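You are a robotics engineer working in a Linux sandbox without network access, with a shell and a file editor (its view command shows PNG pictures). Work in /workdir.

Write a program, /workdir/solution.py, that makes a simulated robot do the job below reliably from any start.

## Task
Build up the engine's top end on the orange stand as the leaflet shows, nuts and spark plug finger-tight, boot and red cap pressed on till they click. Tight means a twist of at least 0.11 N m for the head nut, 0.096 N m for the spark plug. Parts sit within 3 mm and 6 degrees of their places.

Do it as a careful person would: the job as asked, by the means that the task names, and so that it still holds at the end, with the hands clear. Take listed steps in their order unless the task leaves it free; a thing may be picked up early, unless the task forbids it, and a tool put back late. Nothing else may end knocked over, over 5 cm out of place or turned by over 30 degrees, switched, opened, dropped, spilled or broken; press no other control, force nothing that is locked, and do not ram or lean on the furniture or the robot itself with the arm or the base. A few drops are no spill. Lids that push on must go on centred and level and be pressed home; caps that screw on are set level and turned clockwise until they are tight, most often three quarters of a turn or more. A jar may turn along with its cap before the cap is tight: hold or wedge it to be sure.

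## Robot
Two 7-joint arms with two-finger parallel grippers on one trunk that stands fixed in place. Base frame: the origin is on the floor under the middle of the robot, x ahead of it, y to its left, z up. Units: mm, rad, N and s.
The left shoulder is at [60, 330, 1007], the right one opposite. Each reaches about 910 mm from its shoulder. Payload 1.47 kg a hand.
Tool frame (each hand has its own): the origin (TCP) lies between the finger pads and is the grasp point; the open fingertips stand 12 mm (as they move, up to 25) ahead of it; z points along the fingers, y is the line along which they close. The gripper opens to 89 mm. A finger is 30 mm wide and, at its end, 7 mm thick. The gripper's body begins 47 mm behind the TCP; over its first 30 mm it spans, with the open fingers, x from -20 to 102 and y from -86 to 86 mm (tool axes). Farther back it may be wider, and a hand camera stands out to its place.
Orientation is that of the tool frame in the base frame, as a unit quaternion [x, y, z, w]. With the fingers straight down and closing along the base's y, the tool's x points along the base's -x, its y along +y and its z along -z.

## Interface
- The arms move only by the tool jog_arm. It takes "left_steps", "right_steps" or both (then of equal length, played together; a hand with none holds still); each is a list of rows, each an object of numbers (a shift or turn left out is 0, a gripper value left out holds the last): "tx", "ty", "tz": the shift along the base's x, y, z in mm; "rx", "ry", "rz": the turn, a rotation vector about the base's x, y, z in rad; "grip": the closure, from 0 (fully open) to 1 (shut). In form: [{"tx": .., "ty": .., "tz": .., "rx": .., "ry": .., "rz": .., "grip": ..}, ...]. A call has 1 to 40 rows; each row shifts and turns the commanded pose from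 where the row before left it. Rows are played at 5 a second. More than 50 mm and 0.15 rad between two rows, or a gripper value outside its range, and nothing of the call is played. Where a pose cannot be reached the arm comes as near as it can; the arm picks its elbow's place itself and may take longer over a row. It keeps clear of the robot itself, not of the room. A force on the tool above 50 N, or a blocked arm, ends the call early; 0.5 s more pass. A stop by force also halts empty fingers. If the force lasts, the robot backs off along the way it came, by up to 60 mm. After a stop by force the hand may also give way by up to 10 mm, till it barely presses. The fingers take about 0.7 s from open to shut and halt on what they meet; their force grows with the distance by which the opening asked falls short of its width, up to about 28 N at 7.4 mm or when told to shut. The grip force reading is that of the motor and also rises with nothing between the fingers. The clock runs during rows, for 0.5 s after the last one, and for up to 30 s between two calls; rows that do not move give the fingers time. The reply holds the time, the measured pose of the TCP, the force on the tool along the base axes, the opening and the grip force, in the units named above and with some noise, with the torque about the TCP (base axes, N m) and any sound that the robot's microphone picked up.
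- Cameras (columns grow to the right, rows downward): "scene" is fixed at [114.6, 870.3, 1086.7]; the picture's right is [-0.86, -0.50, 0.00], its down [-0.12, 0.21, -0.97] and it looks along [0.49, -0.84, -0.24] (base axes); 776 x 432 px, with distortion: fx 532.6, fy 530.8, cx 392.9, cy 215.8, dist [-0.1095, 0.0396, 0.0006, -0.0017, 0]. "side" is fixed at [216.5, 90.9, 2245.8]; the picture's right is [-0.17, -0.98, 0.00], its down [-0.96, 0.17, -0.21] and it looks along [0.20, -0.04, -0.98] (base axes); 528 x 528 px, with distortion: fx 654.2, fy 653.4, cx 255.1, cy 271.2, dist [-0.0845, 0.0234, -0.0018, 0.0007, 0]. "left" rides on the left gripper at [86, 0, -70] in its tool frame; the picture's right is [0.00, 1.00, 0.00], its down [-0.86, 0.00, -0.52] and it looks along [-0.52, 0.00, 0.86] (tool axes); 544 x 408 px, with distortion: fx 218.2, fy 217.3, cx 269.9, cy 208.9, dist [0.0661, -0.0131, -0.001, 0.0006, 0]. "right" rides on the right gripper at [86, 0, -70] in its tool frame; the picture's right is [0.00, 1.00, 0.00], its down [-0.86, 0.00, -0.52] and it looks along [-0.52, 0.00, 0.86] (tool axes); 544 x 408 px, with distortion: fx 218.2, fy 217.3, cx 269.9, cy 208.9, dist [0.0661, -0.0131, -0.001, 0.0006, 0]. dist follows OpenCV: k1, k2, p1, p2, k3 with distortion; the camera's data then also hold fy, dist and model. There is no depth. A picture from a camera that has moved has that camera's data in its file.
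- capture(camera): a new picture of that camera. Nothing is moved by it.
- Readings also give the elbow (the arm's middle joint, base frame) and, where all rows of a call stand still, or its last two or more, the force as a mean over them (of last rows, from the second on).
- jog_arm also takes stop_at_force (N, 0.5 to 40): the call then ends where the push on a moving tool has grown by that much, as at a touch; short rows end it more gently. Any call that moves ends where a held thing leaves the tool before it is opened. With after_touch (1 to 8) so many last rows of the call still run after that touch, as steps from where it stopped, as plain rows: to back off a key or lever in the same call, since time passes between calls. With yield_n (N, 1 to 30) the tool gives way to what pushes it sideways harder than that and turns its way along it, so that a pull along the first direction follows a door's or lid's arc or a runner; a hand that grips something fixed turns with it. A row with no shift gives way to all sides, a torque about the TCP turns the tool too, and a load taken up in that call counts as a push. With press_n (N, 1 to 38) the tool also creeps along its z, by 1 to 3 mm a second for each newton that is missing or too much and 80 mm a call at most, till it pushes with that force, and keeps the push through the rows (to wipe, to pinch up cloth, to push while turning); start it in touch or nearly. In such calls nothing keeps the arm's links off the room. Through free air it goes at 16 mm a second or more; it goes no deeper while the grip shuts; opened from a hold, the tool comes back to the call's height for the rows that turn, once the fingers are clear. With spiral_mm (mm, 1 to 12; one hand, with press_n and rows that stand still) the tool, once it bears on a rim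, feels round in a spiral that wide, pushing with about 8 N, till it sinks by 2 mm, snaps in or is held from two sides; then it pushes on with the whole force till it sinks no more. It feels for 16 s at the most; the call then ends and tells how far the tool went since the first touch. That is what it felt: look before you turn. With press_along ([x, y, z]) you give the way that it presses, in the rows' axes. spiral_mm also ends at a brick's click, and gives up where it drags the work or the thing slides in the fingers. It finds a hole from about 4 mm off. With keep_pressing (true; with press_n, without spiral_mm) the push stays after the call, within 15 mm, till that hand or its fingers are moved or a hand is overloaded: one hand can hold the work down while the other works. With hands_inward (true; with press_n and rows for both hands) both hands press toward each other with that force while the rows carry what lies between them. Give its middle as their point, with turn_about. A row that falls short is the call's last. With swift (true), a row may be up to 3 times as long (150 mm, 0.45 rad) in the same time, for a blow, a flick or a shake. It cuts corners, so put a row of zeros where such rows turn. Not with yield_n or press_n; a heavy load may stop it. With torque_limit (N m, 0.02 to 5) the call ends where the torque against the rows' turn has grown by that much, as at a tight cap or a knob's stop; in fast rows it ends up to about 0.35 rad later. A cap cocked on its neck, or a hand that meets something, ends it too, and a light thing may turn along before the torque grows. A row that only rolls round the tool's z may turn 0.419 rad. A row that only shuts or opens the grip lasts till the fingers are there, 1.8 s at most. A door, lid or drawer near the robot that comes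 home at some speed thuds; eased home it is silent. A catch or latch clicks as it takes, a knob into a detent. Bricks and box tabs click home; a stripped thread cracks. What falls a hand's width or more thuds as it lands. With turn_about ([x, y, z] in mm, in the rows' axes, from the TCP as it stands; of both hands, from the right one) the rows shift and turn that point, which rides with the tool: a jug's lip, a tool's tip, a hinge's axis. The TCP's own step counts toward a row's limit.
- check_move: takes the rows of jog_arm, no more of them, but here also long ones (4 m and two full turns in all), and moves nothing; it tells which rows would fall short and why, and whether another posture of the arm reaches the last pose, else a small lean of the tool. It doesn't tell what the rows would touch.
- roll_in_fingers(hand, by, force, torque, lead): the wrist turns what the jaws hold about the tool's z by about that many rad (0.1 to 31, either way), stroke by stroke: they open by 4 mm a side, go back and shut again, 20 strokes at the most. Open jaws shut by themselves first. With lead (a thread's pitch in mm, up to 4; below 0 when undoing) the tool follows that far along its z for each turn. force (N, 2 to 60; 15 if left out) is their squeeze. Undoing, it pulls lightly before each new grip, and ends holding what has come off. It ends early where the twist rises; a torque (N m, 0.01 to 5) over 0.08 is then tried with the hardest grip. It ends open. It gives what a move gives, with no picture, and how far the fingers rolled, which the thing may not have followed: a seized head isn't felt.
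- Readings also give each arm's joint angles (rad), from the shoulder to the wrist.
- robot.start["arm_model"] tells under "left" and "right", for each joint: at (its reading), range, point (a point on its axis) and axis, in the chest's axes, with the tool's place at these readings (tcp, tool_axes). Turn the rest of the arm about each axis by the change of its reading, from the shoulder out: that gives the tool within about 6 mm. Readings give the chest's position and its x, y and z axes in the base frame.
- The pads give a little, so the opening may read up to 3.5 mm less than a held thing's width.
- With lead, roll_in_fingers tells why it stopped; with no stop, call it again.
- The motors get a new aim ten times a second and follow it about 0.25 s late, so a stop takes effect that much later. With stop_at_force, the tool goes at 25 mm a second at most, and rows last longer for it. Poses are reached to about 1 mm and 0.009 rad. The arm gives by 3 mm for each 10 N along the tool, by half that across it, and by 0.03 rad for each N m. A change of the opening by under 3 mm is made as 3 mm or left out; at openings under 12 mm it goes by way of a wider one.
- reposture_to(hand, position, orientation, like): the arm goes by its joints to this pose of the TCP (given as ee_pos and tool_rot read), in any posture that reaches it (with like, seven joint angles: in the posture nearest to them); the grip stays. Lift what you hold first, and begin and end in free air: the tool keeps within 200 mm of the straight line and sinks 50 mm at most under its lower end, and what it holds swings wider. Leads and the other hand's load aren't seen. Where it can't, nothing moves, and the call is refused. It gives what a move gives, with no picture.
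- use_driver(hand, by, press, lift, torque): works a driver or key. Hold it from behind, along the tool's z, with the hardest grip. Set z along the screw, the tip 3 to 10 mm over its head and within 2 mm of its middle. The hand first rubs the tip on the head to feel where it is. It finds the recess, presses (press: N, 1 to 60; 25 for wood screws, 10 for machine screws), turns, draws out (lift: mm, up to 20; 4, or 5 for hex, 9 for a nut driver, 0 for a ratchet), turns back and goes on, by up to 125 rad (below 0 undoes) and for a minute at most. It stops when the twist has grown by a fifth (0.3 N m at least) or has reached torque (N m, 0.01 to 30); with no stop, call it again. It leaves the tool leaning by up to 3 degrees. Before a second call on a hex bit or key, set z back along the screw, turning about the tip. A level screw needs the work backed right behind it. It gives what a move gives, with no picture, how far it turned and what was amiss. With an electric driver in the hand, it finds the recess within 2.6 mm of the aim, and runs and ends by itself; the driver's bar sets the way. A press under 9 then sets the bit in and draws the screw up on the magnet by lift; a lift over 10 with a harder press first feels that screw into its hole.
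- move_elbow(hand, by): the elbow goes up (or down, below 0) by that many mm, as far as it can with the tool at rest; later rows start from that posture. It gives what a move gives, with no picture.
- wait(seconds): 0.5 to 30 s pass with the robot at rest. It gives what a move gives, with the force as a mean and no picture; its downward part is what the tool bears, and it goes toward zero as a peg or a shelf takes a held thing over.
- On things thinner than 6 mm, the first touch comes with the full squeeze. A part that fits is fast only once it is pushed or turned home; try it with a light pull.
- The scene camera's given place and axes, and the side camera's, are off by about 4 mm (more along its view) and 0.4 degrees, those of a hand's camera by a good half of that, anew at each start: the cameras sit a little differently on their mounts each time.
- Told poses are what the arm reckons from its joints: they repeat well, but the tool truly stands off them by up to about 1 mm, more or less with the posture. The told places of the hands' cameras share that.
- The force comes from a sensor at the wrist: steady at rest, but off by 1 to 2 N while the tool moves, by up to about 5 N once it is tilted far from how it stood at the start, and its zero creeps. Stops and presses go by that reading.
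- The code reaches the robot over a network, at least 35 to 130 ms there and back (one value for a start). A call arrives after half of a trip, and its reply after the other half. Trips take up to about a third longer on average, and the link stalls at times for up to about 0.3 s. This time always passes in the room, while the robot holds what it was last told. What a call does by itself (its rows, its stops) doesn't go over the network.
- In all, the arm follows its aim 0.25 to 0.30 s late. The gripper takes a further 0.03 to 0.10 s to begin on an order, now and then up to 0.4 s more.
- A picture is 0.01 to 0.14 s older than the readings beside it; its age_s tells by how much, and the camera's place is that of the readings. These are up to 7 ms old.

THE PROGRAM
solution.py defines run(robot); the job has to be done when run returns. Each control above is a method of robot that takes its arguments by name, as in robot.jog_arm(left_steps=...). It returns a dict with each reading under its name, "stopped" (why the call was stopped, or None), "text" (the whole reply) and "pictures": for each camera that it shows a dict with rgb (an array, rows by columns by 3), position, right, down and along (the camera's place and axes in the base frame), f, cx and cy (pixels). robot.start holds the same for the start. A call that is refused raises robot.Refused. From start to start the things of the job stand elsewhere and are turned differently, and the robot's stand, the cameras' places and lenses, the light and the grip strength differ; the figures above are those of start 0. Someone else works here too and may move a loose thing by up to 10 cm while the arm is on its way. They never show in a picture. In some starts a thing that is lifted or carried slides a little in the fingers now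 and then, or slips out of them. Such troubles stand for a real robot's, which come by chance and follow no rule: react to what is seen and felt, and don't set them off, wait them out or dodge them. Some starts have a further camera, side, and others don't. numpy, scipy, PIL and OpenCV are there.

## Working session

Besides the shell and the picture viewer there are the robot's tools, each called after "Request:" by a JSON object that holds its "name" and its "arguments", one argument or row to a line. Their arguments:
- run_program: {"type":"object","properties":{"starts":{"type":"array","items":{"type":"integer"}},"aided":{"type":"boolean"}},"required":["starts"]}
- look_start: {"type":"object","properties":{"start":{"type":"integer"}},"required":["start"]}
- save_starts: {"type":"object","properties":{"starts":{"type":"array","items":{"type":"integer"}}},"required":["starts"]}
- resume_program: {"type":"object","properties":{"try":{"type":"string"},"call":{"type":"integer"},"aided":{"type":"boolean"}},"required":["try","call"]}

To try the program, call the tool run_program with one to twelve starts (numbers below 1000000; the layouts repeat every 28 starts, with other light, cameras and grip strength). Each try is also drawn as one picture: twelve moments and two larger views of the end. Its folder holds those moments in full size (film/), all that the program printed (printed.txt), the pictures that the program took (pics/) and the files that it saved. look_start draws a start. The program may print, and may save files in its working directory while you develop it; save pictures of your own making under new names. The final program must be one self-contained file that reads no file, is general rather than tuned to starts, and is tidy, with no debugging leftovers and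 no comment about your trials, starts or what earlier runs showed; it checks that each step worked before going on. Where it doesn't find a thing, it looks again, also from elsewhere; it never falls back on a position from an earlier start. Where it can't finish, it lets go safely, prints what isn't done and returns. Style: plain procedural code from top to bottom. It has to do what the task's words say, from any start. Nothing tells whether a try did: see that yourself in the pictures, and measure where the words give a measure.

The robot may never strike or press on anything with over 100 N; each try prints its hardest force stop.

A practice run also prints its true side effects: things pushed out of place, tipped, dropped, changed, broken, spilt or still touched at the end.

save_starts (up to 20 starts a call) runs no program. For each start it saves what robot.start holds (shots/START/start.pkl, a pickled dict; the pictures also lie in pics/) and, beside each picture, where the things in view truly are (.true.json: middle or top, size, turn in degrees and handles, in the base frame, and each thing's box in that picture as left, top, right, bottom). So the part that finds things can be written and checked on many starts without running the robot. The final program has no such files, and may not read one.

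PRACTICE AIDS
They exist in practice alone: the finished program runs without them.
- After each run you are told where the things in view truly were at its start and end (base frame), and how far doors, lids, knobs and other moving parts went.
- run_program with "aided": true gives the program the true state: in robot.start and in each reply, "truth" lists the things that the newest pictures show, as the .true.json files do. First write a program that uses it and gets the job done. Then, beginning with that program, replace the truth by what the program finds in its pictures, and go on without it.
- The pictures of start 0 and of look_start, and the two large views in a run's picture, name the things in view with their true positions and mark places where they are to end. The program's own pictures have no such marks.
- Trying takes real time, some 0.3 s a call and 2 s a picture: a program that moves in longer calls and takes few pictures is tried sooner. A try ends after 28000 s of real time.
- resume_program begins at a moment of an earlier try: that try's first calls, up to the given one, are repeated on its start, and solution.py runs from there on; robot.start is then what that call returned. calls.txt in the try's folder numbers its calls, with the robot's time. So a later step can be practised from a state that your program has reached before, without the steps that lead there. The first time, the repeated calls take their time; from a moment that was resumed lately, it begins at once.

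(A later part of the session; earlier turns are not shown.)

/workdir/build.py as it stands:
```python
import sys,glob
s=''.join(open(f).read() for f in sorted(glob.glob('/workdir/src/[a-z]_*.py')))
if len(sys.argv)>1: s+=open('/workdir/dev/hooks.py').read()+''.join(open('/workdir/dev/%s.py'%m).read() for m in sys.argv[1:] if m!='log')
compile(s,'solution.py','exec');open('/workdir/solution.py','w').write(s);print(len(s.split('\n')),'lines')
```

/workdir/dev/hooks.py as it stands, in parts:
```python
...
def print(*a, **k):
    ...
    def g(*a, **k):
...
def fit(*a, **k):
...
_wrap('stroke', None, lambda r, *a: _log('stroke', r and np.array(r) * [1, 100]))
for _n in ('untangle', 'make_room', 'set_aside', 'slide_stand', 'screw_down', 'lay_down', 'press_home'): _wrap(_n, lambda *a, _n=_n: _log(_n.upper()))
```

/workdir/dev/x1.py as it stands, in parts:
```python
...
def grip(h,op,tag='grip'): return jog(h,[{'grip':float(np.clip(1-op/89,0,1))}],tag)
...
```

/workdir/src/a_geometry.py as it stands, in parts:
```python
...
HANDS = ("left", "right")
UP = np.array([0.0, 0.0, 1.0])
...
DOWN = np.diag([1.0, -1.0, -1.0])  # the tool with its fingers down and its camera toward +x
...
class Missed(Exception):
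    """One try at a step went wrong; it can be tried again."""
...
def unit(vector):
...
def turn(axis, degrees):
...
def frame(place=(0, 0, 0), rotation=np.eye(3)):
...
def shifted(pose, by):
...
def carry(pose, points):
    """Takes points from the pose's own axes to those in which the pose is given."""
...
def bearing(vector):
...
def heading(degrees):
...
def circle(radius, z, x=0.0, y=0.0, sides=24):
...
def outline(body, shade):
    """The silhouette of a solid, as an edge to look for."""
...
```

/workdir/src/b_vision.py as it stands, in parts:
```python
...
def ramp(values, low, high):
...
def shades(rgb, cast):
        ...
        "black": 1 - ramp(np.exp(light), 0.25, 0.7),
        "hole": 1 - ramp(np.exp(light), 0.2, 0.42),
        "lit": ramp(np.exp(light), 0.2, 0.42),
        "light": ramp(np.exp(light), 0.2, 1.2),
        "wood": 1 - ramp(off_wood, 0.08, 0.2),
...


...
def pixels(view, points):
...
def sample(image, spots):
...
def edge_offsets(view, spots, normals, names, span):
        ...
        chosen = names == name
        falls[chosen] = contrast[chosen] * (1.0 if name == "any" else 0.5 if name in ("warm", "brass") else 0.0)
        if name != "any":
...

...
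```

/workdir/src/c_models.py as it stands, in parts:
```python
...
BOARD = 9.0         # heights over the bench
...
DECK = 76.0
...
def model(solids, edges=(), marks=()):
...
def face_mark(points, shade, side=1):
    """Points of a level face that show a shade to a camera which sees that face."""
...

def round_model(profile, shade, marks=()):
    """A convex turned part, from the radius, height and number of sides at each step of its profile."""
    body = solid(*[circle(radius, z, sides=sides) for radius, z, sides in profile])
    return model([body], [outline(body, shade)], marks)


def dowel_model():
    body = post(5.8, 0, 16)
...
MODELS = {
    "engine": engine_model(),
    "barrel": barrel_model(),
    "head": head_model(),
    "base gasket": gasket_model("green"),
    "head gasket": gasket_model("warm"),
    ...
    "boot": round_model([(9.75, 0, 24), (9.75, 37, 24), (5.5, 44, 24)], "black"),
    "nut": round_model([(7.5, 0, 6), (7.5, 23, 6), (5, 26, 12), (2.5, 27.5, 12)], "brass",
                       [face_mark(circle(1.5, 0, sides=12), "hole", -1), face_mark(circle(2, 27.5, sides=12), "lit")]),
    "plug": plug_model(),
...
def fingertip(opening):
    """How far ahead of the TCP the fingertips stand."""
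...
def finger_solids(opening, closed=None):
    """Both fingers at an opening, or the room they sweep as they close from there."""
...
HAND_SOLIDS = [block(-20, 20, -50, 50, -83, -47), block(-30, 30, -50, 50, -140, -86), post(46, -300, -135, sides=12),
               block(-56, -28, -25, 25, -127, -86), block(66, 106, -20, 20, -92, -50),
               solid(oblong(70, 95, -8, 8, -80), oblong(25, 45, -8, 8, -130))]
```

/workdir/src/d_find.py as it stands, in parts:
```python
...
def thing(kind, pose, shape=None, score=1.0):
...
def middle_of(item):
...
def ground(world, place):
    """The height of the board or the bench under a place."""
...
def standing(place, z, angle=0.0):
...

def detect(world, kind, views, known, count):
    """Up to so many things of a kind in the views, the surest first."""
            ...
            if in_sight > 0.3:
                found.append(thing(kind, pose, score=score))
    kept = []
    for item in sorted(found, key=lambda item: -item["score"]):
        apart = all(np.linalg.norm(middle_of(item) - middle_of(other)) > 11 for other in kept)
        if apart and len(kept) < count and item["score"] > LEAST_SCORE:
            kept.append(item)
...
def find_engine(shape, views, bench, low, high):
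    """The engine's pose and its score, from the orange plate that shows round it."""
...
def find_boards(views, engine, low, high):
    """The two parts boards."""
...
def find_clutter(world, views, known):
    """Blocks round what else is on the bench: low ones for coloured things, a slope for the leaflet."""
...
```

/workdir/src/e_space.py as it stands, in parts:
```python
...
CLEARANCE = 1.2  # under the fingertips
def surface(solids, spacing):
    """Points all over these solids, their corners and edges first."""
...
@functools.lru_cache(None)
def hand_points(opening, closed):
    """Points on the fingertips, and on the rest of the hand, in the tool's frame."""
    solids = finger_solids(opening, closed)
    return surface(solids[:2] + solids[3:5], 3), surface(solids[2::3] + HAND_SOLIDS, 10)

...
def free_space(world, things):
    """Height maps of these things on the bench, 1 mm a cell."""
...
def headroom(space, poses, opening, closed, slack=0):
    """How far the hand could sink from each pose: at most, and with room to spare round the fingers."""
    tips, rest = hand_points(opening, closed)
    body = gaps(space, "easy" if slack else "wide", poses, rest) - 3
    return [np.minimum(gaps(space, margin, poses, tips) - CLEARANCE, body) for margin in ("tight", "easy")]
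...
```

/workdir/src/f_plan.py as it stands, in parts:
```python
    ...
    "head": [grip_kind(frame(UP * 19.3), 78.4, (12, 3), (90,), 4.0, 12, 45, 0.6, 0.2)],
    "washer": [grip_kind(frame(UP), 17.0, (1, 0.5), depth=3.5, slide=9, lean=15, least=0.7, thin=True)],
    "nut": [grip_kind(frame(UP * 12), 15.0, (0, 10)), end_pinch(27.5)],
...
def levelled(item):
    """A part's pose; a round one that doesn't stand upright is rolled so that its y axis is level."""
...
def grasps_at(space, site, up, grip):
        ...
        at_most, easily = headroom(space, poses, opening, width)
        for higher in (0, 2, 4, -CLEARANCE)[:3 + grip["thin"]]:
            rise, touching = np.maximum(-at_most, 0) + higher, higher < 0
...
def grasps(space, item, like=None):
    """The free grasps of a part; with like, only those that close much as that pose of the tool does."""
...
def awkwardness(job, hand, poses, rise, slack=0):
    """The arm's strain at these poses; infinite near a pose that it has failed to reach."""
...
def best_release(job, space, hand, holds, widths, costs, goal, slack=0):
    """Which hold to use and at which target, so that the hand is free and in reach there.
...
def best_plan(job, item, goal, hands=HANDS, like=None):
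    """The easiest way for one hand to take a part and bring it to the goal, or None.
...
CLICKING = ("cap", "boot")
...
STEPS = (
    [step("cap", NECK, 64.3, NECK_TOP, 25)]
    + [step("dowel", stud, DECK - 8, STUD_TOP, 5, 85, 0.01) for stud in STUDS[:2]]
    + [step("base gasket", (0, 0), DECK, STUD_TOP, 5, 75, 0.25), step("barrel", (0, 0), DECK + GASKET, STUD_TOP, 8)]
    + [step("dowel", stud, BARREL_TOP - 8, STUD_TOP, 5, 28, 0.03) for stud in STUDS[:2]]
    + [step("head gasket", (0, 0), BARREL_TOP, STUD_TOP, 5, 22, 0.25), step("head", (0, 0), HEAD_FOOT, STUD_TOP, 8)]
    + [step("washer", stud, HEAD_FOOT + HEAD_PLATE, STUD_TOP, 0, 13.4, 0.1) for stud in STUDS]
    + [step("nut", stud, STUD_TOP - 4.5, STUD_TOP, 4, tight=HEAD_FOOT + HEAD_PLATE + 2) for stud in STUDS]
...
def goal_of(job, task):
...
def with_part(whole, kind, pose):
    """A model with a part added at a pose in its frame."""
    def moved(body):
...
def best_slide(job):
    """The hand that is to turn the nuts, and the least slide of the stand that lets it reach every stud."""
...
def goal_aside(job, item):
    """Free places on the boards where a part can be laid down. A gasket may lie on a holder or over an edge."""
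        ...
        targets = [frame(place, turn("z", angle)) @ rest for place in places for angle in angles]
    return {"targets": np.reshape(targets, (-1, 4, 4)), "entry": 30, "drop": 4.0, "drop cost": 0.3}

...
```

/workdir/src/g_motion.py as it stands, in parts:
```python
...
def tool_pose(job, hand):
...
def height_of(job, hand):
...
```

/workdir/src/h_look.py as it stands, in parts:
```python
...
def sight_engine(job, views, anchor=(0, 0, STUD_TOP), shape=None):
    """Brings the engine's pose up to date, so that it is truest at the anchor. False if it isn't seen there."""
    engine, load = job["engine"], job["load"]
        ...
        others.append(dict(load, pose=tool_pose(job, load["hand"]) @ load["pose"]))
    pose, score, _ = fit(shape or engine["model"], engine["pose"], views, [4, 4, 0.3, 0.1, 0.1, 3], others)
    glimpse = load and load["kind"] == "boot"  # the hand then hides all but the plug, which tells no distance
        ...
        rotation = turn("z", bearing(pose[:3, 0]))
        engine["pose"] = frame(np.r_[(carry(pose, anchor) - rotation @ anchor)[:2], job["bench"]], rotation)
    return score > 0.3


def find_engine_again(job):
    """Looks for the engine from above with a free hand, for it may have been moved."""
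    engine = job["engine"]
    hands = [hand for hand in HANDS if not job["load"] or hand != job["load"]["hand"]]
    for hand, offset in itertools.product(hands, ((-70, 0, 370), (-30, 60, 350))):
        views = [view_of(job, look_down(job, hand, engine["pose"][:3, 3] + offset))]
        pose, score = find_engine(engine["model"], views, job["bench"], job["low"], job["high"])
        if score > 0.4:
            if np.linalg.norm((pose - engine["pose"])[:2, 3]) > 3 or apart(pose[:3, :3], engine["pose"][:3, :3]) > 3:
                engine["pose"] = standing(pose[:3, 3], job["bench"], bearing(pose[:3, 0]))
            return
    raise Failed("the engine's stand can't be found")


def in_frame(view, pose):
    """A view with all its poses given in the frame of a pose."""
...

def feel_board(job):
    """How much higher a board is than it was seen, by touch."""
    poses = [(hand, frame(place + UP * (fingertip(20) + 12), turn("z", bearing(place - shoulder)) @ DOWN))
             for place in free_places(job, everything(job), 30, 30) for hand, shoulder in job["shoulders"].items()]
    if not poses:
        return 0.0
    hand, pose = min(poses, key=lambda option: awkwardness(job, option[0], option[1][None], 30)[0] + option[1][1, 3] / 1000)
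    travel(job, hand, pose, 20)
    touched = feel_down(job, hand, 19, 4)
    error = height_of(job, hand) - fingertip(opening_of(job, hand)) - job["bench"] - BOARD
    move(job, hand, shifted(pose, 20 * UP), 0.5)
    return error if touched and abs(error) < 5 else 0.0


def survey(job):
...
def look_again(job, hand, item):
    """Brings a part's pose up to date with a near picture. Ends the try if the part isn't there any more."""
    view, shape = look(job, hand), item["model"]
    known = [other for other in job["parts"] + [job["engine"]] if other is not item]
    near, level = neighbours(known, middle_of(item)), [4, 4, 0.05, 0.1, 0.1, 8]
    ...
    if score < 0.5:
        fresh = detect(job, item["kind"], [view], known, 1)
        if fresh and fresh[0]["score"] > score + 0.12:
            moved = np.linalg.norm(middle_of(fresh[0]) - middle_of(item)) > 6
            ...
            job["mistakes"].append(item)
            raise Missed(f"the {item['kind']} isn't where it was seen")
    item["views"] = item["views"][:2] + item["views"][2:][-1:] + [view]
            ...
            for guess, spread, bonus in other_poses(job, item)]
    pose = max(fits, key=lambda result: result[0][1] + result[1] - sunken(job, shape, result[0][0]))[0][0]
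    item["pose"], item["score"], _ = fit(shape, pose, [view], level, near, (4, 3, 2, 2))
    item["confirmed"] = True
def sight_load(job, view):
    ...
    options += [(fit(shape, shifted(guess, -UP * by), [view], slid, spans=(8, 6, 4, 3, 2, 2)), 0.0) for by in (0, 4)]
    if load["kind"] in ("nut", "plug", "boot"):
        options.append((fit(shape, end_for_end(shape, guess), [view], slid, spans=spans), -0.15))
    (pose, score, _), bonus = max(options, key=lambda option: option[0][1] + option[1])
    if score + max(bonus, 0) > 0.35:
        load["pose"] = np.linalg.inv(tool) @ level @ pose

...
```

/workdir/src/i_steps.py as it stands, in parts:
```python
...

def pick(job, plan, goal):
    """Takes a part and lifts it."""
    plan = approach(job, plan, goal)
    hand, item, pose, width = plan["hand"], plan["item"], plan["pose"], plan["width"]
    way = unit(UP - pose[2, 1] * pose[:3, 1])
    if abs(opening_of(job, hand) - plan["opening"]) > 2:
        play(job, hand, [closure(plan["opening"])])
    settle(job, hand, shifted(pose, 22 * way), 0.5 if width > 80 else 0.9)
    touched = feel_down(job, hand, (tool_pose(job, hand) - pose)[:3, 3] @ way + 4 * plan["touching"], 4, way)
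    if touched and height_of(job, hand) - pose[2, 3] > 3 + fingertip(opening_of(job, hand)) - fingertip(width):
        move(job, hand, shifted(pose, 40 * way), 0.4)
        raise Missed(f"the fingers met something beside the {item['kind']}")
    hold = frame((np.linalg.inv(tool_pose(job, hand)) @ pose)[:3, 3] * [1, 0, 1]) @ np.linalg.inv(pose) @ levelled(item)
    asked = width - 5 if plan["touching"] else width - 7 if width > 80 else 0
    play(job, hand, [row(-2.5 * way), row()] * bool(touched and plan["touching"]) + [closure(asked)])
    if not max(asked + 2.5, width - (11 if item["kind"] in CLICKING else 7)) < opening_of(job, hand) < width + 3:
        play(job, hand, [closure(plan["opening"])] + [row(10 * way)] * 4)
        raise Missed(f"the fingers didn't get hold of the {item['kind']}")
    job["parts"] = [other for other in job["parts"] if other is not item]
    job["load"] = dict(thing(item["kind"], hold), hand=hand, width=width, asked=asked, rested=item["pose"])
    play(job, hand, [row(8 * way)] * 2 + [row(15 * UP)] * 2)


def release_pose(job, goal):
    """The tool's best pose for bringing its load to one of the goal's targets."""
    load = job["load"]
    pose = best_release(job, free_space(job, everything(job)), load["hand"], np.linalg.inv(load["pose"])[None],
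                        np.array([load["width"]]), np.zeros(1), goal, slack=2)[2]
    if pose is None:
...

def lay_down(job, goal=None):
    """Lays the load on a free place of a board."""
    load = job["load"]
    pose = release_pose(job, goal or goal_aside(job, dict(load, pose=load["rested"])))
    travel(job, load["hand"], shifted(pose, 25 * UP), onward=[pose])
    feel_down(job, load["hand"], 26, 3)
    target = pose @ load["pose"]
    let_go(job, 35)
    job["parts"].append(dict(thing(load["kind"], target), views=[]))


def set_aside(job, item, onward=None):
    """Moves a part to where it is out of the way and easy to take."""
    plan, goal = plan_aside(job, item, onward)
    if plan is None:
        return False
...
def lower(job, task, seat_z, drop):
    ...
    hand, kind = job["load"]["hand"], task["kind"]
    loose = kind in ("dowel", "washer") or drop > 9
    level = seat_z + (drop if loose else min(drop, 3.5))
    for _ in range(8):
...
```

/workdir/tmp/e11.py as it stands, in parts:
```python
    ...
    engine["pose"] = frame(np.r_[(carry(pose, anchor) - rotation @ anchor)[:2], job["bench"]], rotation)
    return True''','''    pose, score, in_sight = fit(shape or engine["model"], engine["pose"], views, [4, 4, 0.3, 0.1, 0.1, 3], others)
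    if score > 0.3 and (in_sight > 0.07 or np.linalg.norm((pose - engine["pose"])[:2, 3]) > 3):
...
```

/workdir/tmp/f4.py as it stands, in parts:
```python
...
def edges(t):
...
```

```bash
cd /workdir/tmp; cat > e13.py <<'EOF'
from ed import *
# F5 nuts
rep('''        "hole": 1 - ramp(np.exp(light), 0.2, 0.42),
        "lit": ramp(np.exp(light), 0.2, 0.42),
''','''        "yellow": 1.5 * ramp(yellow, -0.3, 0.7),
        "log light": light,
''')
rep('0.5 if name in ("warm", "brass") else','0.5 if name in ("warm", "yellow") else')
rep('''(2.5, 27.5, 12)], "brass",
                       [face_mark(circle(1.5, 0, sides=12), "hole", -1), face_mark(circle(2, 27.5, sides=12), "lit")]),''','''(2.5, 27.5, 12)], "yellow"),''')
rep('''def round_model(profile, shade, marks=()):''','''def round_model(profile, shade):''')
rep('''    return model([body], [outline(body, shade)], marks)


def dowel''','''    return model([body], [outline(body, shade)])


def dowel''')
rep('''def detect(world, kind''','''def bore_sign(view, pose):
    """From -1 to 1, whether a nut's open end shows its dark bore; 0 if that end faces away."""
    if pose[:3, 2] @ unit(view["eye"][:3, 3] - pose[:3, 3]) > -0.1:
        return 0.0
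    ring, bore = (sample(view["shades"]["log light"],
                         pixels(view, carry(pose, [circle(radius, z, sides=12) for z in (-1, 0, 1)])))
                  for radius in (5.3, 1.8))
    return float(np.clip(4 * (np.percentile(ring, 40, axis=1) - bore.mean(1)).max() - 1, -1, 1))


def odds(world, kind, pose, views):
    """What speaks for or against a pose of a loose part, apart from its edges."""
    middle = carry(pose, MODELS[kind]["middle"])
    height = middle[2] - min(ground(world, middle + 2 * heading(way)) for way in range(0, 360, 90))
    if height < 0.3:
        return -1.0
    if kind in ("nut", "plug", "boot") and abs(pose[2, 2]) > 0.8:
        return -0.15 * (height < DECK)
    return 0.15 * np.mean([bore_sign(view, pose) for view in views]) if kind == "nut" else 0.0


def detect(world, kind''')
rep('''                found.append(thing(kind, pose, score=score))
    kept = []
    for item in sorted(found, key=lambda item: -item["score"]):
        apart = all(np.linalg.norm(middle_of(item) - middle_of(other)) > 11 for other in kept)
        if apart and len''','''                found.append(dict(thing(kind, pose, score=score), rank=score + odds(world, kind, pose, seeing)))
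    kept = []
    for item in sorted(found, key=lambda item: -item["rank"]):
        alone = all(np.linalg.norm(middle_of(item) - middle_of(other)) > 11 for other in kept)
        if alone and len''')
fn('sunken','')
rep('''    pose = max(fits, key=lambda result: result[0][1] + result[1] - sunken(job, shape, result[0][0]))[0][0]
''','''    pose = max(((pose, score + bonus + odds(job, kind, pose, item["views"])) for (pose, score, _), bonus in fits),
               key=lambda option: option[1])[0]
''')
rep('''    view, shape = look(job, hand), item["model"]
''','''    view, kind, shape = look(job, hand), item["kind"], item["model"]
''')
rep('''        fresh = detect(job, item["kind"], [view], known, 1)
        if fresh and fresh[0]["score"] > score + 0.12:''','''        fresh = detect(job, kind, [view], known, 1)
        if fresh and fresh[0]["rank"] > score + odds(job, kind, item["pose"], [view]) + 0.12:''')
rep('''raise Missed(f"the {item['kind']} isn't where it was seen")''','''raise Missed(f"the {kind} isn't where it was seen")''')
rep('''    if load["kind"] in ("nut", "plug", "boot"):
        options.append((fit(shape, end_for_end(shape, guess), [view], slid, spans=spans), -0.15))
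''','''    if load["kind"] in ("nut", "plug", "boot"):
        other_way = fit(shape, end_for_end(shape, guess), [view], slid, spans=spans)
        bore_up = load["kind"] == "nut" and bore_sign(view, other_way[0]) == 1
        options.append((other_way, 0.4 if bore_up else -0.15))
''')
# F6
rep('''def hand_points(opening, closed):
    """Points on the fingertips, and on the rest of the hand, in the tool's frame."""
    solids = finger_solids(opening, closed)
    return surface(solids[:2] + solids[3:5], 3), surface(solids[2::3] + HAND_SOLIDS, 10)''','''def hand_points(opening, closed, spacing=9):
    """Points on the fingertips, and on the rest of the hand, in the tool's frame."""
    solids = finger_solids(opening, closed)
    return surface(solids[:2] + solids[3:5], 3), surface(solids[2::3] + HAND_SOLIDS, spacing)''')
rep('''    tips, rest = hand_points(opening, closed)
''','''    tips, rest = hand_points(opening, closed, 5 if slack else 9)
''')
# F3
rep('''    pose, score, _ = fit(shape or engine["model"], engine["pose"], views, [4, 4, 0.3, 0.1, 0.1, 3], others)''',
    '''    pose, score, in_sight = fit(shape or engine["model"], engine["pose"], views, [4, 4, 0.3, 0.1, 0.1, 3], others)''')
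rep('''job["bench"]], rotation)
    return score > 0.3
''','''job["bench"]], rotation)
    return score > 0.3 or bool(load and in_sight < 0.1)
''')
rep('''so that it is truest at the anchor. False if it isn't seen there."""''','''so that it is truest at the anchor. False if it has gone from there."""''')
fn('find_engine_again','''
def find_engine_again(job):
    """Looks for the engine from above with a free hand, for it may have been moved."""
    engine, views = job["engine"], []
    hands = [hand for hand in HANDS if not job["load"] or hand != job["load"]["hand"]]
    for hand, offset in itertools.product(hands, ((-70, 0, 370), (-30, 90, 350), (-30, -90, 350))):
        views.append(view_of(job, look_down(job, hand, engine["pose"][:3, 3] + offset)))
        if fit(engine["model"], engine["pose"], views, [1, 1, 0.3, 0.1, 0.1, 1])[1] > 0.4:
            return
        pose, score = find_engine(engine["model"], views, job["bench"], job["low"], job["high"])
        if score > 0.4:
            engine["pose"] = standing(pose[:3, 3], job["bench"], bearing(pose[:3, 0]))
            return
    raise Missed("the engine's stand can't be found")
''')
# F1
fn('feel_board','''
def feel_board(job):
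    """How much higher a board is than it was seen, by touch."""
    options = [(hand, frame(place + UP * (fingertip(20) + 18), turn("z", bearing(place - shoulder)) @ DOWN))
               for place in free_places(job, everything(job), 30, 30) for hand, shoulder in job["shoulders"].items()]
    if not options:
        return 0.0
    hand, pose = min(options, key=lambda way: awkwardness(job, way[0], way[1][None], 30)[0] + way[1][1, 3] / 1000)
    travel(job, hand, pose, 20)
    touched = feel_down(job, hand, 36, 4)
    error = height_of(job, hand) - fingertip(opening_of(job, hand)) - job["bench"] - BOARD
    move(job, hand, shifted(pose, 15 * UP), 0.5)
    return error if touched else 0.0
''')
fn('survey','''
def map_bench(job, views, engine):
    """Finds the boards, the parts and what else is on the bench, with the engine at this pose."""
    job.update(engine=thing("engine", standing(engine[:3, 3], engine[2, 3], bearing(engine[:3, 0]))), bench=engine[2, 3])
    job["boards"] = find_boards(views, job["engine"], job["low"], job["high"])
    job["floor"] = free_space(job, job["boards"])["bare"]
    find_parts(job, views)
    job["clutter"] = find_clutter(job, views, job["parts"] + [job["engine"]])


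def survey(job):
    """Finds everything on the bench. The bench's height is taken from the engine at first, then felt."""
    pose, overview = find_stand(job)
    job.update(engine=thing("engine", pose), centre=pose[:3, 3], bench=pose[2, 3],
               low=np.round(pose[:2, 3]) - (400, 620), high=np.round(pose[:2, 3]) + (360, 620))
    shots = sweep(job)
    for hand in HANDS:
        calibrate(job, hand, [shot for shot in shots if shot["hand"] == hand])
    views = [view_of(job, shot) for shot in shots + [overview]]
    ray = unit(views[-1]["eye"][:3, 3] - carry(pose, UP * DECK))
    pose = max((fit(MODELS["engine"], shifted(pose, ray * along), views, [4, 4, 4, 0.05, 0.05, 3])
                for along in (0, -6, 6, -12, 12)), key=lambda result: result[1])[0]
    map_bench(job, views, pose)
    error = feel_board(job)
    views = [in_frame(view, frame(-UP * np.clip(error, -2.5, 2.5))) for view in views]
    map_bench(job, views, fit(MODELS["engine"], shifted(pose, UP * error), views, [4, 4, 0.01, 0.05, 0.05, 3])[0])
    search(job, views)
''')
# F2 / F4
rep('''slide=9, lean=15, least=0.7, thin=True)''','''slide=12, lean=30, least=0.7, thin=True)''')
rep('''STUD_TOP, 0, 13.4, 0.1)''','''STUD_TOP, 0, 15.0, 0.25)''')
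rep('''for higher in (0, 2, 4, -CLEARANCE)[:3 + grip["thin"]]:''','''for higher in [0, 2, 4] + [6] * (grip["depth"] > 10) + [-CLEARANCE] * grip["thin"]:''')
rep('''STUD_TOP, 5, 75, 0.25)''','''STUD_TOP, 5, 75, 0.4)''')
rep('''STUD_TOP, 5, 22, 0.25)''','''STUD_TOP, 5, 22, 0.4)''')
rep('''"entry": 30, "drop": 4.0, "drop cost": 0.3}''','''"entry": 30, "drop": 12.0, "drop cost": 0.5}''')
EOF
python e13.py && cd .. && python build.py log && cd tmp && sed -n 1,200p z1.py | head -20; tail -n +1 ../runs/023_start50/printed.txt | sort | uniq -c; ./lg 023_start50 "STEP 3 " "STEP 4 "; ./lg 023_start50 "STEP 7 " "STEP 8 "
```

```text
2056 lines
from lib import *
def sviews(d,job):
    V=[]
    for f in sorted(glob.glob(d+'look*.pkl')):
        L=loadlook(f)
        if L['why'][-1] not in('sweep','find_stand'): break
        V.append(lookview(L,job))
    return V
if __name__=='__main__':
  for s in range(13):
    job,d=worldof(s);V=sviews(d,job);e=job['engine'];M=MODELS['engine'];out=[]
    out.append(e['pose'][2,3])
    for edges in (M['edges'][:1],M['edges'][1:2],M['edges'][2:]):
        out.append(fit(dict(M,edges=edges),e['pose'],V,[4,4,4,.05,.05,3],spans=(4,3,2,2))[0][2,3])
    for b in job['boards']:
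        out.append(fit(dict(b['model'],edges=b['model']['edges'][:1]),b['pose'],V,[3,3,4,.05,.05,2],[e]+job['parts'],spans=(4,3,2,2))[0][2,3])
    o2=[]
    for it in job['parts']:
        if it['kind'] in('barrel','head','base gasket','washer'):
            z=fit(it['model'],it['pose'],views_of(V,middle_of(it),6),[3,3,4,5,5,3],neighbours([o for o in job['parts']+[e] if o is not it],middle_of(it)),spans=(3,2,2))[0][2,3]
      1 the dowel slipped out of the fingers; trying again
      1 the fingers didn't get hold of the base gasket; trying again
      1 the head gasket doesn't go into its place; trying again
      1 the head gasket isn't seen in its place; trying again
      2 the nut can't be made out; trying again
      4 the nut can't be taken as it lies; trying again
      1 the nut doesn't take the thread; trying again
      2 the washer can't be made out; trying again
      1 the washer can't be taken as it lies; trying again
 STEP 3 base gasket t 173.3 real 233
#26 again base gasket 0.89 [652.3 587.3 751.6] az170.1 tilt12.0 d [0.4 -0.4 0.1] T[652. 588. 751.] y-100 t12
#27 again base gasket 0.87 [652.4 587.2 751.6] az170.0 tilt12.2 d [0.1 -0.1 0.] T[652. 588. 751.] y-100 t12
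#28 again base gasket 0.86 [652.2 587.3 751.6] az170.0 tilt12.2 d [-0.2 0.1 -0.] T[652. 588. 751.] y-100 t12
## the fingers didn't get hold of the base gasket; trying again
#29 again base gasket 0.86 [654.4 582. 752.6] az72.1 tilt12.7 d [2.2 -5.3 1.] T[654. 582. 752.] y-108 t12
#30 again base gasket 0.80 [654.4 581.8 752.5] az72.1 tilt12.6 d [0. -0.2 -0.1] T[654. 582. 752.] y-108 t12
#31 load 0.77/0.77/0.78 d [-0.9 -0.2 1.2] a0.5 [695.1 187.8 914.9] T[695. 188. 914.] y-173 t0
 lower to 828.5 drop 47.1
 .212 l j13 [669.8 184.6 875.6] ln8 tw20 F [-0.1, 0.1, 0.3] Mz -0.01 op 86.1 
 lowered True
#32 seen base gasket ['0.78/0.70', '0.73/0.70'] [0.2 -0.1 -0.1] az0.5 tilt0.5 T[695. 187. 817.] y-172 t0
## fitted: base gasket
 STEP 4 barrel t 214.6 real 284
 STEP 7 head gasket t 332.3 real 440
#55 again head gasket 0.74 [683.2 -196.8 754.2] az1.5 tilt6.9 d [0.5 -0.1 0.9] T[683. -197. 755.] y-88 t7
#56 again head gasket 0.63 [683.2 -196.9 754.2] az1.4 tilt6.9 d [-0. -0.1 0.1] T[683. -197. 755.] y-88 t7
#57 load 0.56/0.56/0.61 d [0.8 -0.2 -0.6] a0.7 [696.2 187.7 916.5] T[696. 188. 916.] y8 t0
 engine 0.00 0.00 [695.8 187.5 740.5] az-82.2 tilt0.0 raw [695.8 187.5 740.5] az-82.2 tilt0.0
#59 load 0.54/0.54/0.52 d [-2. 0.6 2.4] a0.6 [695.7 188.1 918.1] T[695. 188. 917.] y8 t0
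 engine 0.00 0.00 [695.8 187.5 740.5] az-82.2 tilt0.0 raw [695.8 187.5 740.5] az-82.2 tilt0.0
 lower to 891.7 drop 7.1
 .376 r j10 [671.6 185. 897.6] ln30 tw-33 F [-0.2, 0.2, 0.3] Mz 0.0 op 86.1 @10: FORCE
 .377 r j3 [671.4 184.9 897.6] ln30 tw-33 F [0.2, 0.2, 0.4] Mz 0.01 op 86.1 @3: FORCE
 .379 r j3 [671.3 184.9 897.6] ln30 tw-33 F [0.2, 0.1, 0.4] Mz 0.02 op 86.1 @3: FORCE
 .387 r j3 [669.4 181.8 896.6] ln30 tw-33 F [1.2, 2.2, 1.7] Mz -0.1 op 86.1 went [-1.9, -3.2, -1.0] | @3: SANK
 lowered True
 engine 0.43 0.52 [695.1 187.1 740.5] az-82.4 tilt0.0 raw [695.1 187.2 740.7] az-82.4 tilt0.0
#60 seen head gasket ['0.69/0.89', '0.66/0.92'] [1.6 -1.3 4.7] az0.3 tilt0.7 T[694. 185. 886.] y8 t0
 engine 0.23 0.38 [695.1 187.1 740.5] az-82.4 tilt0.0 raw [695.3 187.6 740.8] az-82.6 tilt0.0
#61 seen head gasket ['0.54/0.89', '0.47/0.92'] [1.5 -1.3 4.3] az0.2 tilt1.3 T[694. 185. 886.] y8 t0
 engine 0.22 0.42 [695.1 187.1 740.5] az-82.4 tilt0.0 raw [695.4 187.1 740.6] az-82.9 tilt0.1
#62 seen head gasket ['0.41/0.89', '0.43/0.93'] [1.2 -0.8 7.7] az0.1 tilt1.0 T[694. 185. 886.] y8 t0
## the head gasket isn't seen in its place; trying again
#63 again head gasket 0.64 [693.1 185.4 884.7] az-82.5 tilt1.2 d [-1.4 -0.5 -1.6] T[694. 185. 886.] y8 t0
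#64 again head gasket 0.62 [692.7 185.1 883.9] az-82.3 tilt0.6 d [-0.4 -0.3 -0.8] T[694. 185. 886.] y8 t0
#65 load 0.60/0.60/0.49 d [1.1 0.2 -2.] a1.0 [696.3 186.9 918.8] T[696. 187. 918.] y8 t1
 lower to 885.2 drop 7.5
 .424 l j10 [695.1 188.2 891.1] ln1 tw19 F [0.3, -0.1, 0.7] Mz -0.02 op 86.1 @10: FORCE
 .425 l j3 [695. 188.2 891.1] ln1 tw19 F [0.0, 0.1, 0.7] Mz -0.01 op 86.1 @3: FORCE
 .426 l j3 [695. 188.2 891.1] ln1 tw19 F [0.2, -0.2, 0.7] Mz -0.02 op 86.1 @3: FORCE
 .444 l j3 [692.9 187. 891.5] ln1 tw19 F [2.1, 1.2, 6.0] Mz 0.06 op 86.1 went [-2.1, -1.2, 0.4]
 lowered False
#66 load 0.60/0.60/0.52 d [-0.2 0.1 0.4] a0.4 [696.3 187.7 916.6] T[696. 188. 916.] y7 t0
 lower to 885.5 drop 7.2
 .450 l j10 [695. 187.3 891.2] ln1 tw20 F [0.1, -0.4, 0.5] Mz -0.01 op 86.1 @10: FORCE
 .452 l j3 [695. 187.4 891.2] ln1 tw20 F [0.0, -0.3, 0.6] Mz -0.01 op 86.1 @3: FORCE
 .453 l j3 [694.9 187.4 891.2] ln1 tw20 F [-0.1, -0.1, 0.6] Mz -0.01 op 86.1 @3: FORCE
 .470 l j3 [695.2 185.9 891.2] ln0 tw20 F [-4.5, 3.1, 9.1] Mz -0.38 op 86.1 went [0.1, -1.5, -0.3]
 lowered False
#67 load 0.61/0.61/0.52 d [0.6 -0.4 -0.3] a0.2 [696. 188.1 916.8] T[696. 188. 917.] y7 t0
 lower to 885.2 drop 7.5
 .479 l j10 [695.4 187.7 891.3] ln1 tw20 F [-0.3, 0.0, 0.7] Mz 0.0 op 86.1 @10: FORCE
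 .480 l j3 [695.4 187.7 891.3] ln1 tw20 F [0.2, -0.2, 0.5] Mz -0.02 op 86.1 @3: FORCE
 .482 l j3 [695.3 187.7 891.3] ln1 tw20 F [0.1, -0.1, 0.6] Mz -0.02 op 86.1 @3: FORCE
 .499 l j3 [694.3 188.3 891.2] ln1 tw20 F [2.1, -4.9, 3.1] Mz -0.09 op 86.1 went [-1.1, 0.9, 0.1]
 lowered False
## the head gasket doesn't go into its place; trying again
 LAY_DOWN
 .508 l j7 [499.4 364.5 764.5] ln15 tw116 F [0.1, 0.1, 0.1] Mz -0.02 op 86.1 @7: FORCE
#68 again head gasket 0.58 [501.5 364.7 756.3] az31.7 tilt15.6 d [1.7 -0.3 -0.] T[501. 365. 756.] y119 t17
#69 again head gasket 0.58 [501.7 364.5 756.3] az31.7 tilt15.7 d [0.2 -0.2 0.] T[501. 365. 756.] y119 t17
#70 load 0.51/0.51/0.43 d [0.4 0.7 0.6] a1.7 [695.6 187.5 916.8] T[696. 187. 917.] y-83 t1
 lower to 887.7 drop 6.0
 .534 l j10 [694.1 196.6 892.4] ln2 tw-71 F [-0.2, 0.0, 0.5] Mz -0.03 op 86.1 @10: FORCE
 .536 l j2 [694. 196.6 892.4] ln2 tw-71 F [0.2, 0.1, 0.5] Mz -0.02 op 86.1 @2: FORCE
 lowered True
 engine 0.55 0.49 [694.9 187.7 740.5] az-83.1 tilt0.0 raw [695. 187.7 740.5] az-83.1 tilt0.0
#71 seen head gasket ['0.65/0.87', '0.43/0.90'] [-0.8 -0.5 -1.] az-0.9 tilt1.4 T[695. 188. 878.] y-83 t0
## fitted: head gasket
 STEP 8 head t 537.8 real 1312
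```

```bash
cd /workdir/tmp; cat > e14.py <<'EOF'
from ed import *
rep('''    loose = kind in ("dowel", "washer") or drop > 9
    level = seat_z + (drop if loose else min(drop, 3.5))''','''    loose = kind in ("dowel", "washer") or drop > 8.2
    level = seat_z + (drop if loose else min(drop, 5))''')
fn('pick','''
def pick(job, plan, goal):
    """Takes a part and lifts it."""
    plan = approach(job, plan, goal)
    hand, item, pose, width = plan["hand"], plan["item"], plan["pose"], plan["width"]
    way = unit(UP - pose[2, 1] * pose[:3, 1])
    item.update(views=[], tries=item.get("tries", 0) + 1)
    if abs(opening_of(job, hand) - plan["opening"]) > 2:
        play(job, hand, [closure(plan["opening"])])
    settle(job, hand, shifted(pose, 22 * way), 0.5 if width > 80 else 0.9)
    touched = feel_down(job, hand, (tool_pose(job, hand) - pose)[:3, 3] @ way + 4 * plan["touching"], 4, way)
    if touched and height_of(job, hand) - pose[2, 3] > 3 + fingertip(opening_of(job, hand)) - fingertip(width):
        move(job, hand, shifted(pose, 40 * way), 0.4)
        raise Missed(f"the fingers met something beside the {item['kind']}")
    if plan["touching"] and not touched:
        move(job, hand, pose, 0.1)
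    taken = tool_pose(job, hand)
    hold = frame((np.linalg.inv(taken) @ pose)[:3, 3] * [1, 0, 1]) @ np.linalg.inv(pose) @ levelled(item)
    asked = width - 5 if plan["touching"] else width - 7 if width > 80 else 0
    play(job, hand, [row(-2.5 * way), row()] * bool(touched and plan["touching"]) + [closure(asked)])
    if not max(asked + 2.5, width - (11 if item["kind"] in CLICKING else 7)) < opening_of(job, hand) < width + 3:
        play(job, hand, [closure(plan["opening"])] + [row(10 * way)] * 4)
        raise Missed(f"the fingers didn't get hold of the {item['kind']}")
    job["parts"] = [other for other in job["parts"] if other is not item]
    job["load"] = dict(thing(item["kind"], hold), hand=hand, width=width, asked=asked, rested=item["pose"],
                       taken=taken, tries=item["tries"])
    play(job, hand, [row(8 * way)] * 2 + [row(15 * UP)] * 2)
''')
fn('lay_down','''
def lay_down(job, goal=None):
    """Lays the load down at a goal. With none, it goes back where it was taken, unless that was on the engine."""
    load = job["load"]
    if goal is None and load["rested"][2, 3] < job["bench"] + 40:
        pose = load["taken"]
    else:
        pose = release_pose(job, goal or goal_aside(job, dict(load, pose=load["rested"])))
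    travel(job, load["hand"], shifted(pose, 25 * UP), onward=[pose])
    settle(job, load["hand"], shifted(pose, 20 * UP), 0.9)
    feel_down(job, load["hand"], 21, 3)
    target = pose @ load["pose"]
    let_go(job, 35)
    job["parts"].append(dict(thing(load["kind"], target), views=[], tries=0 if goal else load["tries"]))
''')
EOF
python e14.py; cd ..; python build.py log; cd tmp; export OMP_NUM_THREADS=1; cat > p6.py <<'EOF'
from p1 import *
# washer plans per layout: every washer to every stud
for s in map(int,sys.argv[1:]):
    job,d=worldof(s);job['to do']=list(STEPS);job['engine']['model']=MODELS['engine'];job['banned']={'left':[],'right':[]};job['load']=None
    h,shift=best_slide(job);job['engine']=dict(job['engine'],pose=shifted(job['engine']['pose'],shift))
    for t in STEPS[:9]: job['engine']['model']=with_part(job['engine']['model'],t['kind'],t['tight'])
    job['parts']=[i for i in job['parts'] if i['kind'] in('washer','nut','plug','boot')];out=[];t0=time.time()
    for it in [i for i in job['parts'] if i['kind']=='washer']:
        o=[]
        for t in STEPS[9:13]:
            p=best_plan(job,it,goal_of(job,t))
            o.append('-' if not p else '%.0f%s'%(-headroom(free_space(job,everything(job,it)),p['release'][None],23,17)[0][0],'T'*bool(p['touching'])))
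        out.append('%d,%d '%tuple(it['pose'][:2,3])+'/'.join(o))
    print(s,' | '.join(out),'%.1fs'%((time.time()-t0)/16),flush=True)
EOF
(python p6.py $(seq 0 13) > o1.txt &  python p6.py $(seq 14 27) > o2.txt; wait); cat o1.txt o2.txt
```

```text
2065 lines
0 604,-239 13/13/13/13 | 611,-359 13/13/13/13 | 607,-299 13/13/13/13 | 600,-179 13/13/13/13 0.4s
1 660,-312 13/12/14/13 | 663,-132 13/13/14/13 | 662,-192 13/12/13/13 | 661,-252 13/12/14/13 0.3s
2 529,-203 13/13/13/13 | 531,-84 13/13/13/13 | 529,-263 13/13/13/13 | 530,-144 13/13/13/13 0.4s
3 605,-201 13/13/13/13 | 605,-261 14/13/13/13T | 605,-141 13/13/13/13 | 605,-81 13/13/13/13 0.3s
4 485,-42 13/13/13/13 | 485,-102 13/13/13/13 | 485,-162 13/13/13/13 | 485,-222 13/13/13/13 0.6s
5 706,-262 15T/13/12/14 | 705,-202 15T/13/12/14 | 706,-142 -/13/12/13T | 706,-81 13/13/12/13 0.2s
6 505,-151 13/13/13/13 | 505,-211 13/13/13/13 | 504,-91 13/13/13/13 | 504,-32 13/13/13/13 0.5s
7 603,-92 13/13/13/13 | 603,-152 13/13/13/13 | 603,-212 13/13T/13T/13T | 603,-32 13/13/13/13 0.3s
8 507,-156 13/13/13/13 | 508,-96 13/13/13/13 | 508,-36 13/13/13/13 | 508,23 13/13/13/13 0.5s
9 487,-43 13/13/13/13 | 481,-224 13/13/13/13 | 483,-164 13/13/13/13 | 485,-103 13/13/13/13 0.5s
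10 655,-163 -/14/12/14T | 655,-223 13T/13/14T/13T | 654,-103 13/13/13/13 | 653,-43 13/13/13/13 0.2s
11 601,-261 13/11T/14/12 | 599,-141 13/13/13/13 | 600,-201 13/13/13/13 | 597,-81 13/13/13/13 0.3s
12 554,-251 13/13/14/13 | 554,-190 13/13/13/13 | 555,-311 13/12/13/13 | 555,-130 13/13/13/13 0.4s
13 493,-139 13/13/13/13 | 498,-199 13/13/13/13 | 502,-259 13/13/13/13 | 507,-319 13/13/13/13 0.4s
14 605,-31 13/13/13/13 | 605,-91 13/13/13/13 | 605,-151 13/13/13/13 | 867,55 -/-/-/- 0.3s
15 505,-251 13/13/13/13 | 505,-311 13/13/13/13 | 505,-191 13/13/13/13 | 505,-131 13/13/13/13 0.6s
16 497,-153 13/13/13/13 | 494,-213 13/13/13/13 | 500,-93 13/13/13/13 | 502,-33 13/13/13/13 0.5s
17 601,-195 13/13/13/13 | 599,-135 13/13/13/13 | 602,-255 13/13/12/13 | 604,-315 13/13/12/13 0.4s
18 613,-263 13/12/14/13 | 610,-203 13/13/13/13 | 608,-143 13/13/13/13 | 615,-323 13/12/13/13 0.3s
19 604,-151 13/13/13/13 | 604,-91 13/13/13/13 | 604,-31 13/13/13/13 | 604,-212 14/13/13/13 0.3s
20 557,-204 13/13/13/13 | 552,-144 13/13/13/13 | 542,-25 13/13/13/13 | 547,-85 13/13/13/13 0.4s
21 502,-255 13/13/13/13 | 505,-195 13/13/13/13 | 508,-135 13/13/13/13 | 499,-315 13/13/13/13 0.5s
22 608,-53 13/13/13/13 | 606,-113 13/13/13/13 | 604,-173 13/13/13/13 | 610,6 13/13/13/13 0.3s
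23 655,-200 13/11T/13/12 | 655,-140 13/13/13/13 | 655,-260 13/15T/13T/12 | 655,-80 13/13/13/13 0.2s
24 505,-311 13/13/13/13 | 504,-191 13/13/13/13 | 505,-251 13/13/13/13 | 504,-131 13/13/13/13 0.6s
25 605,-261 13/14T/13/13 | 605,-201 13/13/13/13 | 604,-81 13/13/13/13 | 605,-141 13/13/13/13 0.3s
26 649,-34 -/-/-/- | 652,-214 -/-/-/- | 651,-154 -/-/-/11T | 650,-94 -/-/-/- 0.2s
27 654,-191 12/13/13/13 | 654,-251 12/13/13/13 | 654,-131 13/14/13/13 | 916,157 -/-/-/- 0.3s
```

```bash
cd /workdir/tmp; export OMP_NUM_THREADS=1; cat > p7.py <<'EOF'
from p1 import *
s=26
job,d=worldof(s);job['to do']=list(STEPS);job['engine']['model']=MODELS['engine'];job['banned']={'left':[],'right':[]};job['load']=None
print(job['engine']['pose'][:3,3],bearing(job['engine']['pose'][:3,0]))
h,shift=best_slide(job);print(h,shift);job['engine']=dict(job['engine'],pose=shifted(job['engine']['pose'],shift))
for t in STEPS[:9]: job['engine']['model']=with_part(job['engine']['model'],t['kind'],t['tight'])
job['parts']=[i for i in job['parts'] if i['kind'] in('washer','nut','plug','boot')]
for it in [i for i in job['parts'] if i['kind']=='washer'][:2]:
    sp=free_space(job,everything(job,it));G=grasps(sp,it);P=np.array([g[0] for g in G]);print(it['pose'][:3,3],len(G))
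    for h in HANDS:
        c=awkwardness(job,h,P,50)+np.array([g[4] for g in G]);ok=np.isfinite(c);ln=np.degrees(np.arccos(-P[:,2,2]))
        print(h,ok.sum(),np.unique(ln[ok].round(),return_counts=True),c.min())
        if ok.any():
          for t in STEPS[9:13]:
            holds=np.linalg.inv(levelled(it))@P[ok];g=goal_of(job,t);g['drop']=30
            print(best_release(job,sp,h,holds,np.full(ok.sum(),17.),c[ok],g)[::3])
EOF
python p7.py; python - <<'EOF'
import cv2
im=cv2.imread('/workdir/shots/26/pics/000_side.png') if __import__('os').path.exists('/workdir/shots/26/pics/000_side.png') else None
import glob;print(glob.glob('/workdir/shots/26/pics/*'))
EOF
```

```text
[705.53 150.53 747.6 ] 6.108629217228263
left [-25.   5.   0.]
[649.26 -34.68 756.17] 0
['/workdir/shots/26/pics/000_scene.png', '/workdir/shots/26/pics/000_left.json', '/workdir/shots/26/pics/000_left.png', '/workdir/shots/26/pics/000_side.true.json', '/workdir/shots/26/pics/000_scene.json', '/workdir/shots/26/pics/000_scene.true.json', '/workdir/shots/26/pics/000_right.true.json', '/workdir/shots/26/pics/000_right.png', '/workdir/shots/26/pics/000_left.true.json', '/workdir/shots/26/pics/000_side.json', '/workdir/shots/26/pics/000_right.json', '/workdir/shots/26/pics/000_side.png']Traceback (most recent call last):
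  File "/workdir/tmp/p7.py", line 11, in <module>
    c=awkwardness(job,h,P,50)+np.array([g[4] for g in G]);ok=np.isfinite(c);ln=np.degrees(np.arccos(-P[:,2,2]))
      ~~~~~~~~~~~^^^^^^^^^^^^
  File "/workdir/src/f_plan.py", line 115, in awkwardness
    cost = strain(job["shoulders"][hand], poses, rise, slack)
  File "/workdir/src/e_space.py", line 89, in strain
    raised[..., 2, 3] += rise
    ~~~~~~^^^^^^^^^^^
IndexError: too many indices for array: array is 1-dimensional, but 2 were indexed
```

```bash
cd /workdir/tmp; export OMP_NUM_THREADS=1; cat > c5.py <<'EOF'
from z1 import *
for d in sys.argv[1:]:
    d='/workdir/runs/%s/'%d;job=relink(pickle.load(open(d+'world.pkl','rb')));V=sviews(d,job);V=V[1:]+V[:1];s=int(d.split('start')[1][:-1])%28
    pose=shifted(job['engine']['pose'],0);pose[:3,3]=job['centre']
    ray=unit(V[-1]['eye'][:3,3]-carry(pose,UP*DECK));t0=time.time()
    R=[fit(MODELS['engine'],shifted(pose,ray*a),V,[4,4,4,.05,.05,3]) for a in (0,-6,6,-12,12)]
    print(s,job['centre'],TR.engine(s)[0],['%.1f %.2f'%(r[0][2,3],r[1]) for r in R],'%.1fs'%(time.time()-t0))
    job['to do']=STEPS;job['mistakes']=[];job['parts']=[];t0=time.time();map_bench(job,V,max(R,key=lambda r:r[1])[0]);print('%.1fs'%(time.time()-t0));compare(s,job)
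EOF
python c5.py 023_start54 023_start31 023_start33 023_start38 & python c5.py 023_start39 023_start45 023_start50 023_start53 > o1.txt; wait; cat o1.txt
```

```text
26 [707.69 150.18 749.44] [704.41 151.12] ['746.8 0.46', '742.4 0.28', '752.8 0.44', '740.4 0.30', '759.8 0.35'] 0.7s
20.6s
26 E[ 1.4 -0.6  6.8] a0.3 | barrel 77 d[ 2. -1.  3.] | head 26 a-89 | nut 80 d[ 1. -1.  4.] | nut 36 | nut 28 d[-3. 12.  6.] | plug 61 t112 | dowel 32 d[1. 1. 5.] | dowel 32 d[1. 0. 5.] | dowel 30 FALSE[797. -87. 764.] | dowel 30 d[ 0. -0.  6.] | leaflet[ 180. -281.] | boards 2
3 [704.94  62.82 735.25] [704.1   64.08] ['739.4 0.70', '732.2 0.44', '740.0 0.71', '724.3 0.22', '741.6 0.63'] 0.3s
11.6s
3 E[-0.   0.6 -0. ] a-0.7 | leaflet[ 162. -179.] | boards 2
5 [687.08  91.91 739.51] [684.84  91.94] ['740.5 0.71', '739.9 0.65', '741.1 0.71', '729.3 0.32', '746.3 0.64'] 0.3s
12.4s
5 E[1.3 0.8 0.5] a0.1 | nut 71 d[ 3. -1.  2.] t82/90 | leaflet[300. -29.] | boards 2
10 [657.26 130.5  739.08] [657.95 130.88] ['739.6 0.67', '737.0 0.59', '740.5 0.60', '728.3 0.51', '747.7 0.33'] 0.3s
13.6s
10 E[ 0.6  0.4 -0.4] a0.1 | dowel 39 | dowel 35 | leaflet[223. -83.] | boards 2
11 [727.72  70.69 741.09] [731.09  73.15] ['739.6 0.76', '739.2 0.77', '746.4 0.31', '733.0 0.59', '751.6 0.36'] 0.3s
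12.9s
11 E[-0.6 -0.6 -0.8] a0.2 | dowel 35 d[ -3.   8. -10.] | leaflet[ 122. -147.] | boards 2
17 [686.66  47.02 737.14] [687.7   47.46] ['739.4 0.79', '733.6 0.62', '739.6 0.78', '728.3 0.57', '745.5 0.29'] 0.3s
12.2s
17 E[ 0.2 -0.2 -0.6] a0.1 | nut 81 a-178 | leaflet[ 182. -209.] | boards 2
22 [696.69 188.88 744.71] [696.09 186.85] ['740.2 0.78', '739.6 0.66', '747.0 0.65', '731.3 0.27', '751.1 0.61'] 0.3s
11.2s
22 E[-0.7  0.7  0.2] a0.3 | leaflet[ 119. -238.] | boards 2
25 [639.51  68.95 740.89] [638.68  72.07] ['740.1 0.74', '738.7 0.51', '740.9 0.71', '730.0 0.27', '749.2 0.60'] 0.3s
10.4s
25 E[ 0.  -0.2  0.1] a-0.2 | dowel 39 | leaflet[ 176. -151.] | boards 2
```

```bash
cd /workdir/tmp; export OMP_NUM_THREADS=1; cat > c6.py <<'EOF'
from z1 import *
d='/workdir/runs/023_start54/';job=relink(pickle.load(open(d+'world.pkl','rb')));V=sviews(d,job)
for h in HANDS: f=job['cameras'][h]['fix'];print(h,f[:3,3],np.degrees(Rotation.from_matrix(f[:3,:3]).as_rotvec()),job['cameras'][h]['cast'])
e,a=TR.engine(26);P=frame(np.r_[e,740],turn('z',np.degrees(a)));E=thing('engine',P);ims=[]
for i,v in enumerate(V):
    r=fit(MODELS['engine'],P,[v],[4,4,.05,.05,.05,3]);print(i,(r[0]-P)[:3,3],'%.2f %.2f'%r[1:])
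    if r[2]>.5: ims.append(closeup(v,E,110,330))
sheet(ims[:6],3)
print(fit(MODELS['engine'],P,V,[4,4,4,.05,.05,3]))
EOF
python c6.py
```

```text
left [0.66 1.93 7.58] [-0.02  0.01  0.04] [ 5.14 -0.04 -0.  ]
right [ 0.02 -0.72  3.39] [ 0.01 -0.    0.07] [ 5.06 -0.03  0.  ]
0 [ 1.46 -0.77  0.01] 0.77 0.94
1 [ 0.39 -0.83  0.01] 0.66 0.96
2 [ 0.18 -1.58  0.01] 0.71 0.44
3 [0. 0. 0.] 0.00 0.00
4 [0. 0. 0.] 0.00 0.00
5 [ 3.74 -2.14  0.  ] 0.74 0.10
6 [ 1.46 -0.18  0.01] 0.78 0.43
7 [-0.52  0.88  0.  ] 0.84 0.46
8 [0. 0. 0.] 0.00 0.00
9 [0. 0. 0.] 0.00 0.00
10 [0. 0. 0.] 0.00 0.00
11 [ 0.96 -0.91  0.  ] 0.68 0.67
12 [ 1.12 -2.53  0.  ] 0.68 0.29
13 [0. 0. 0.] 0.00 0.00
14 [0. 0. 0.] 0.00 0.00
15 [ 2.95 -1.71  0.  ] 0.72 0.35
16 [ 1.29 -0.46  0.01] 0.73 0.93
17 [-0.58  1.21  0.  ] 0.77 0.66
18 [0. 0. 0.] 0.00 0.00
19 [-0.97  0.71  0.  ] 0.88 0.10
20 [-0.89  0.82  0.  ] 0.72 0.62
(array([[  0.99,  -0.1 ,  -0.  , 705.  ],
       [  0.1 ,   0.99,   0.  , 150.62],
       [  0.  ,  -0.  ,   1.  , 742.09],
       [  0.  ,   0.  ,   0.  ,   1.  ]]), np.float64(0.5756993625211189), 0.9576719576719577)
```

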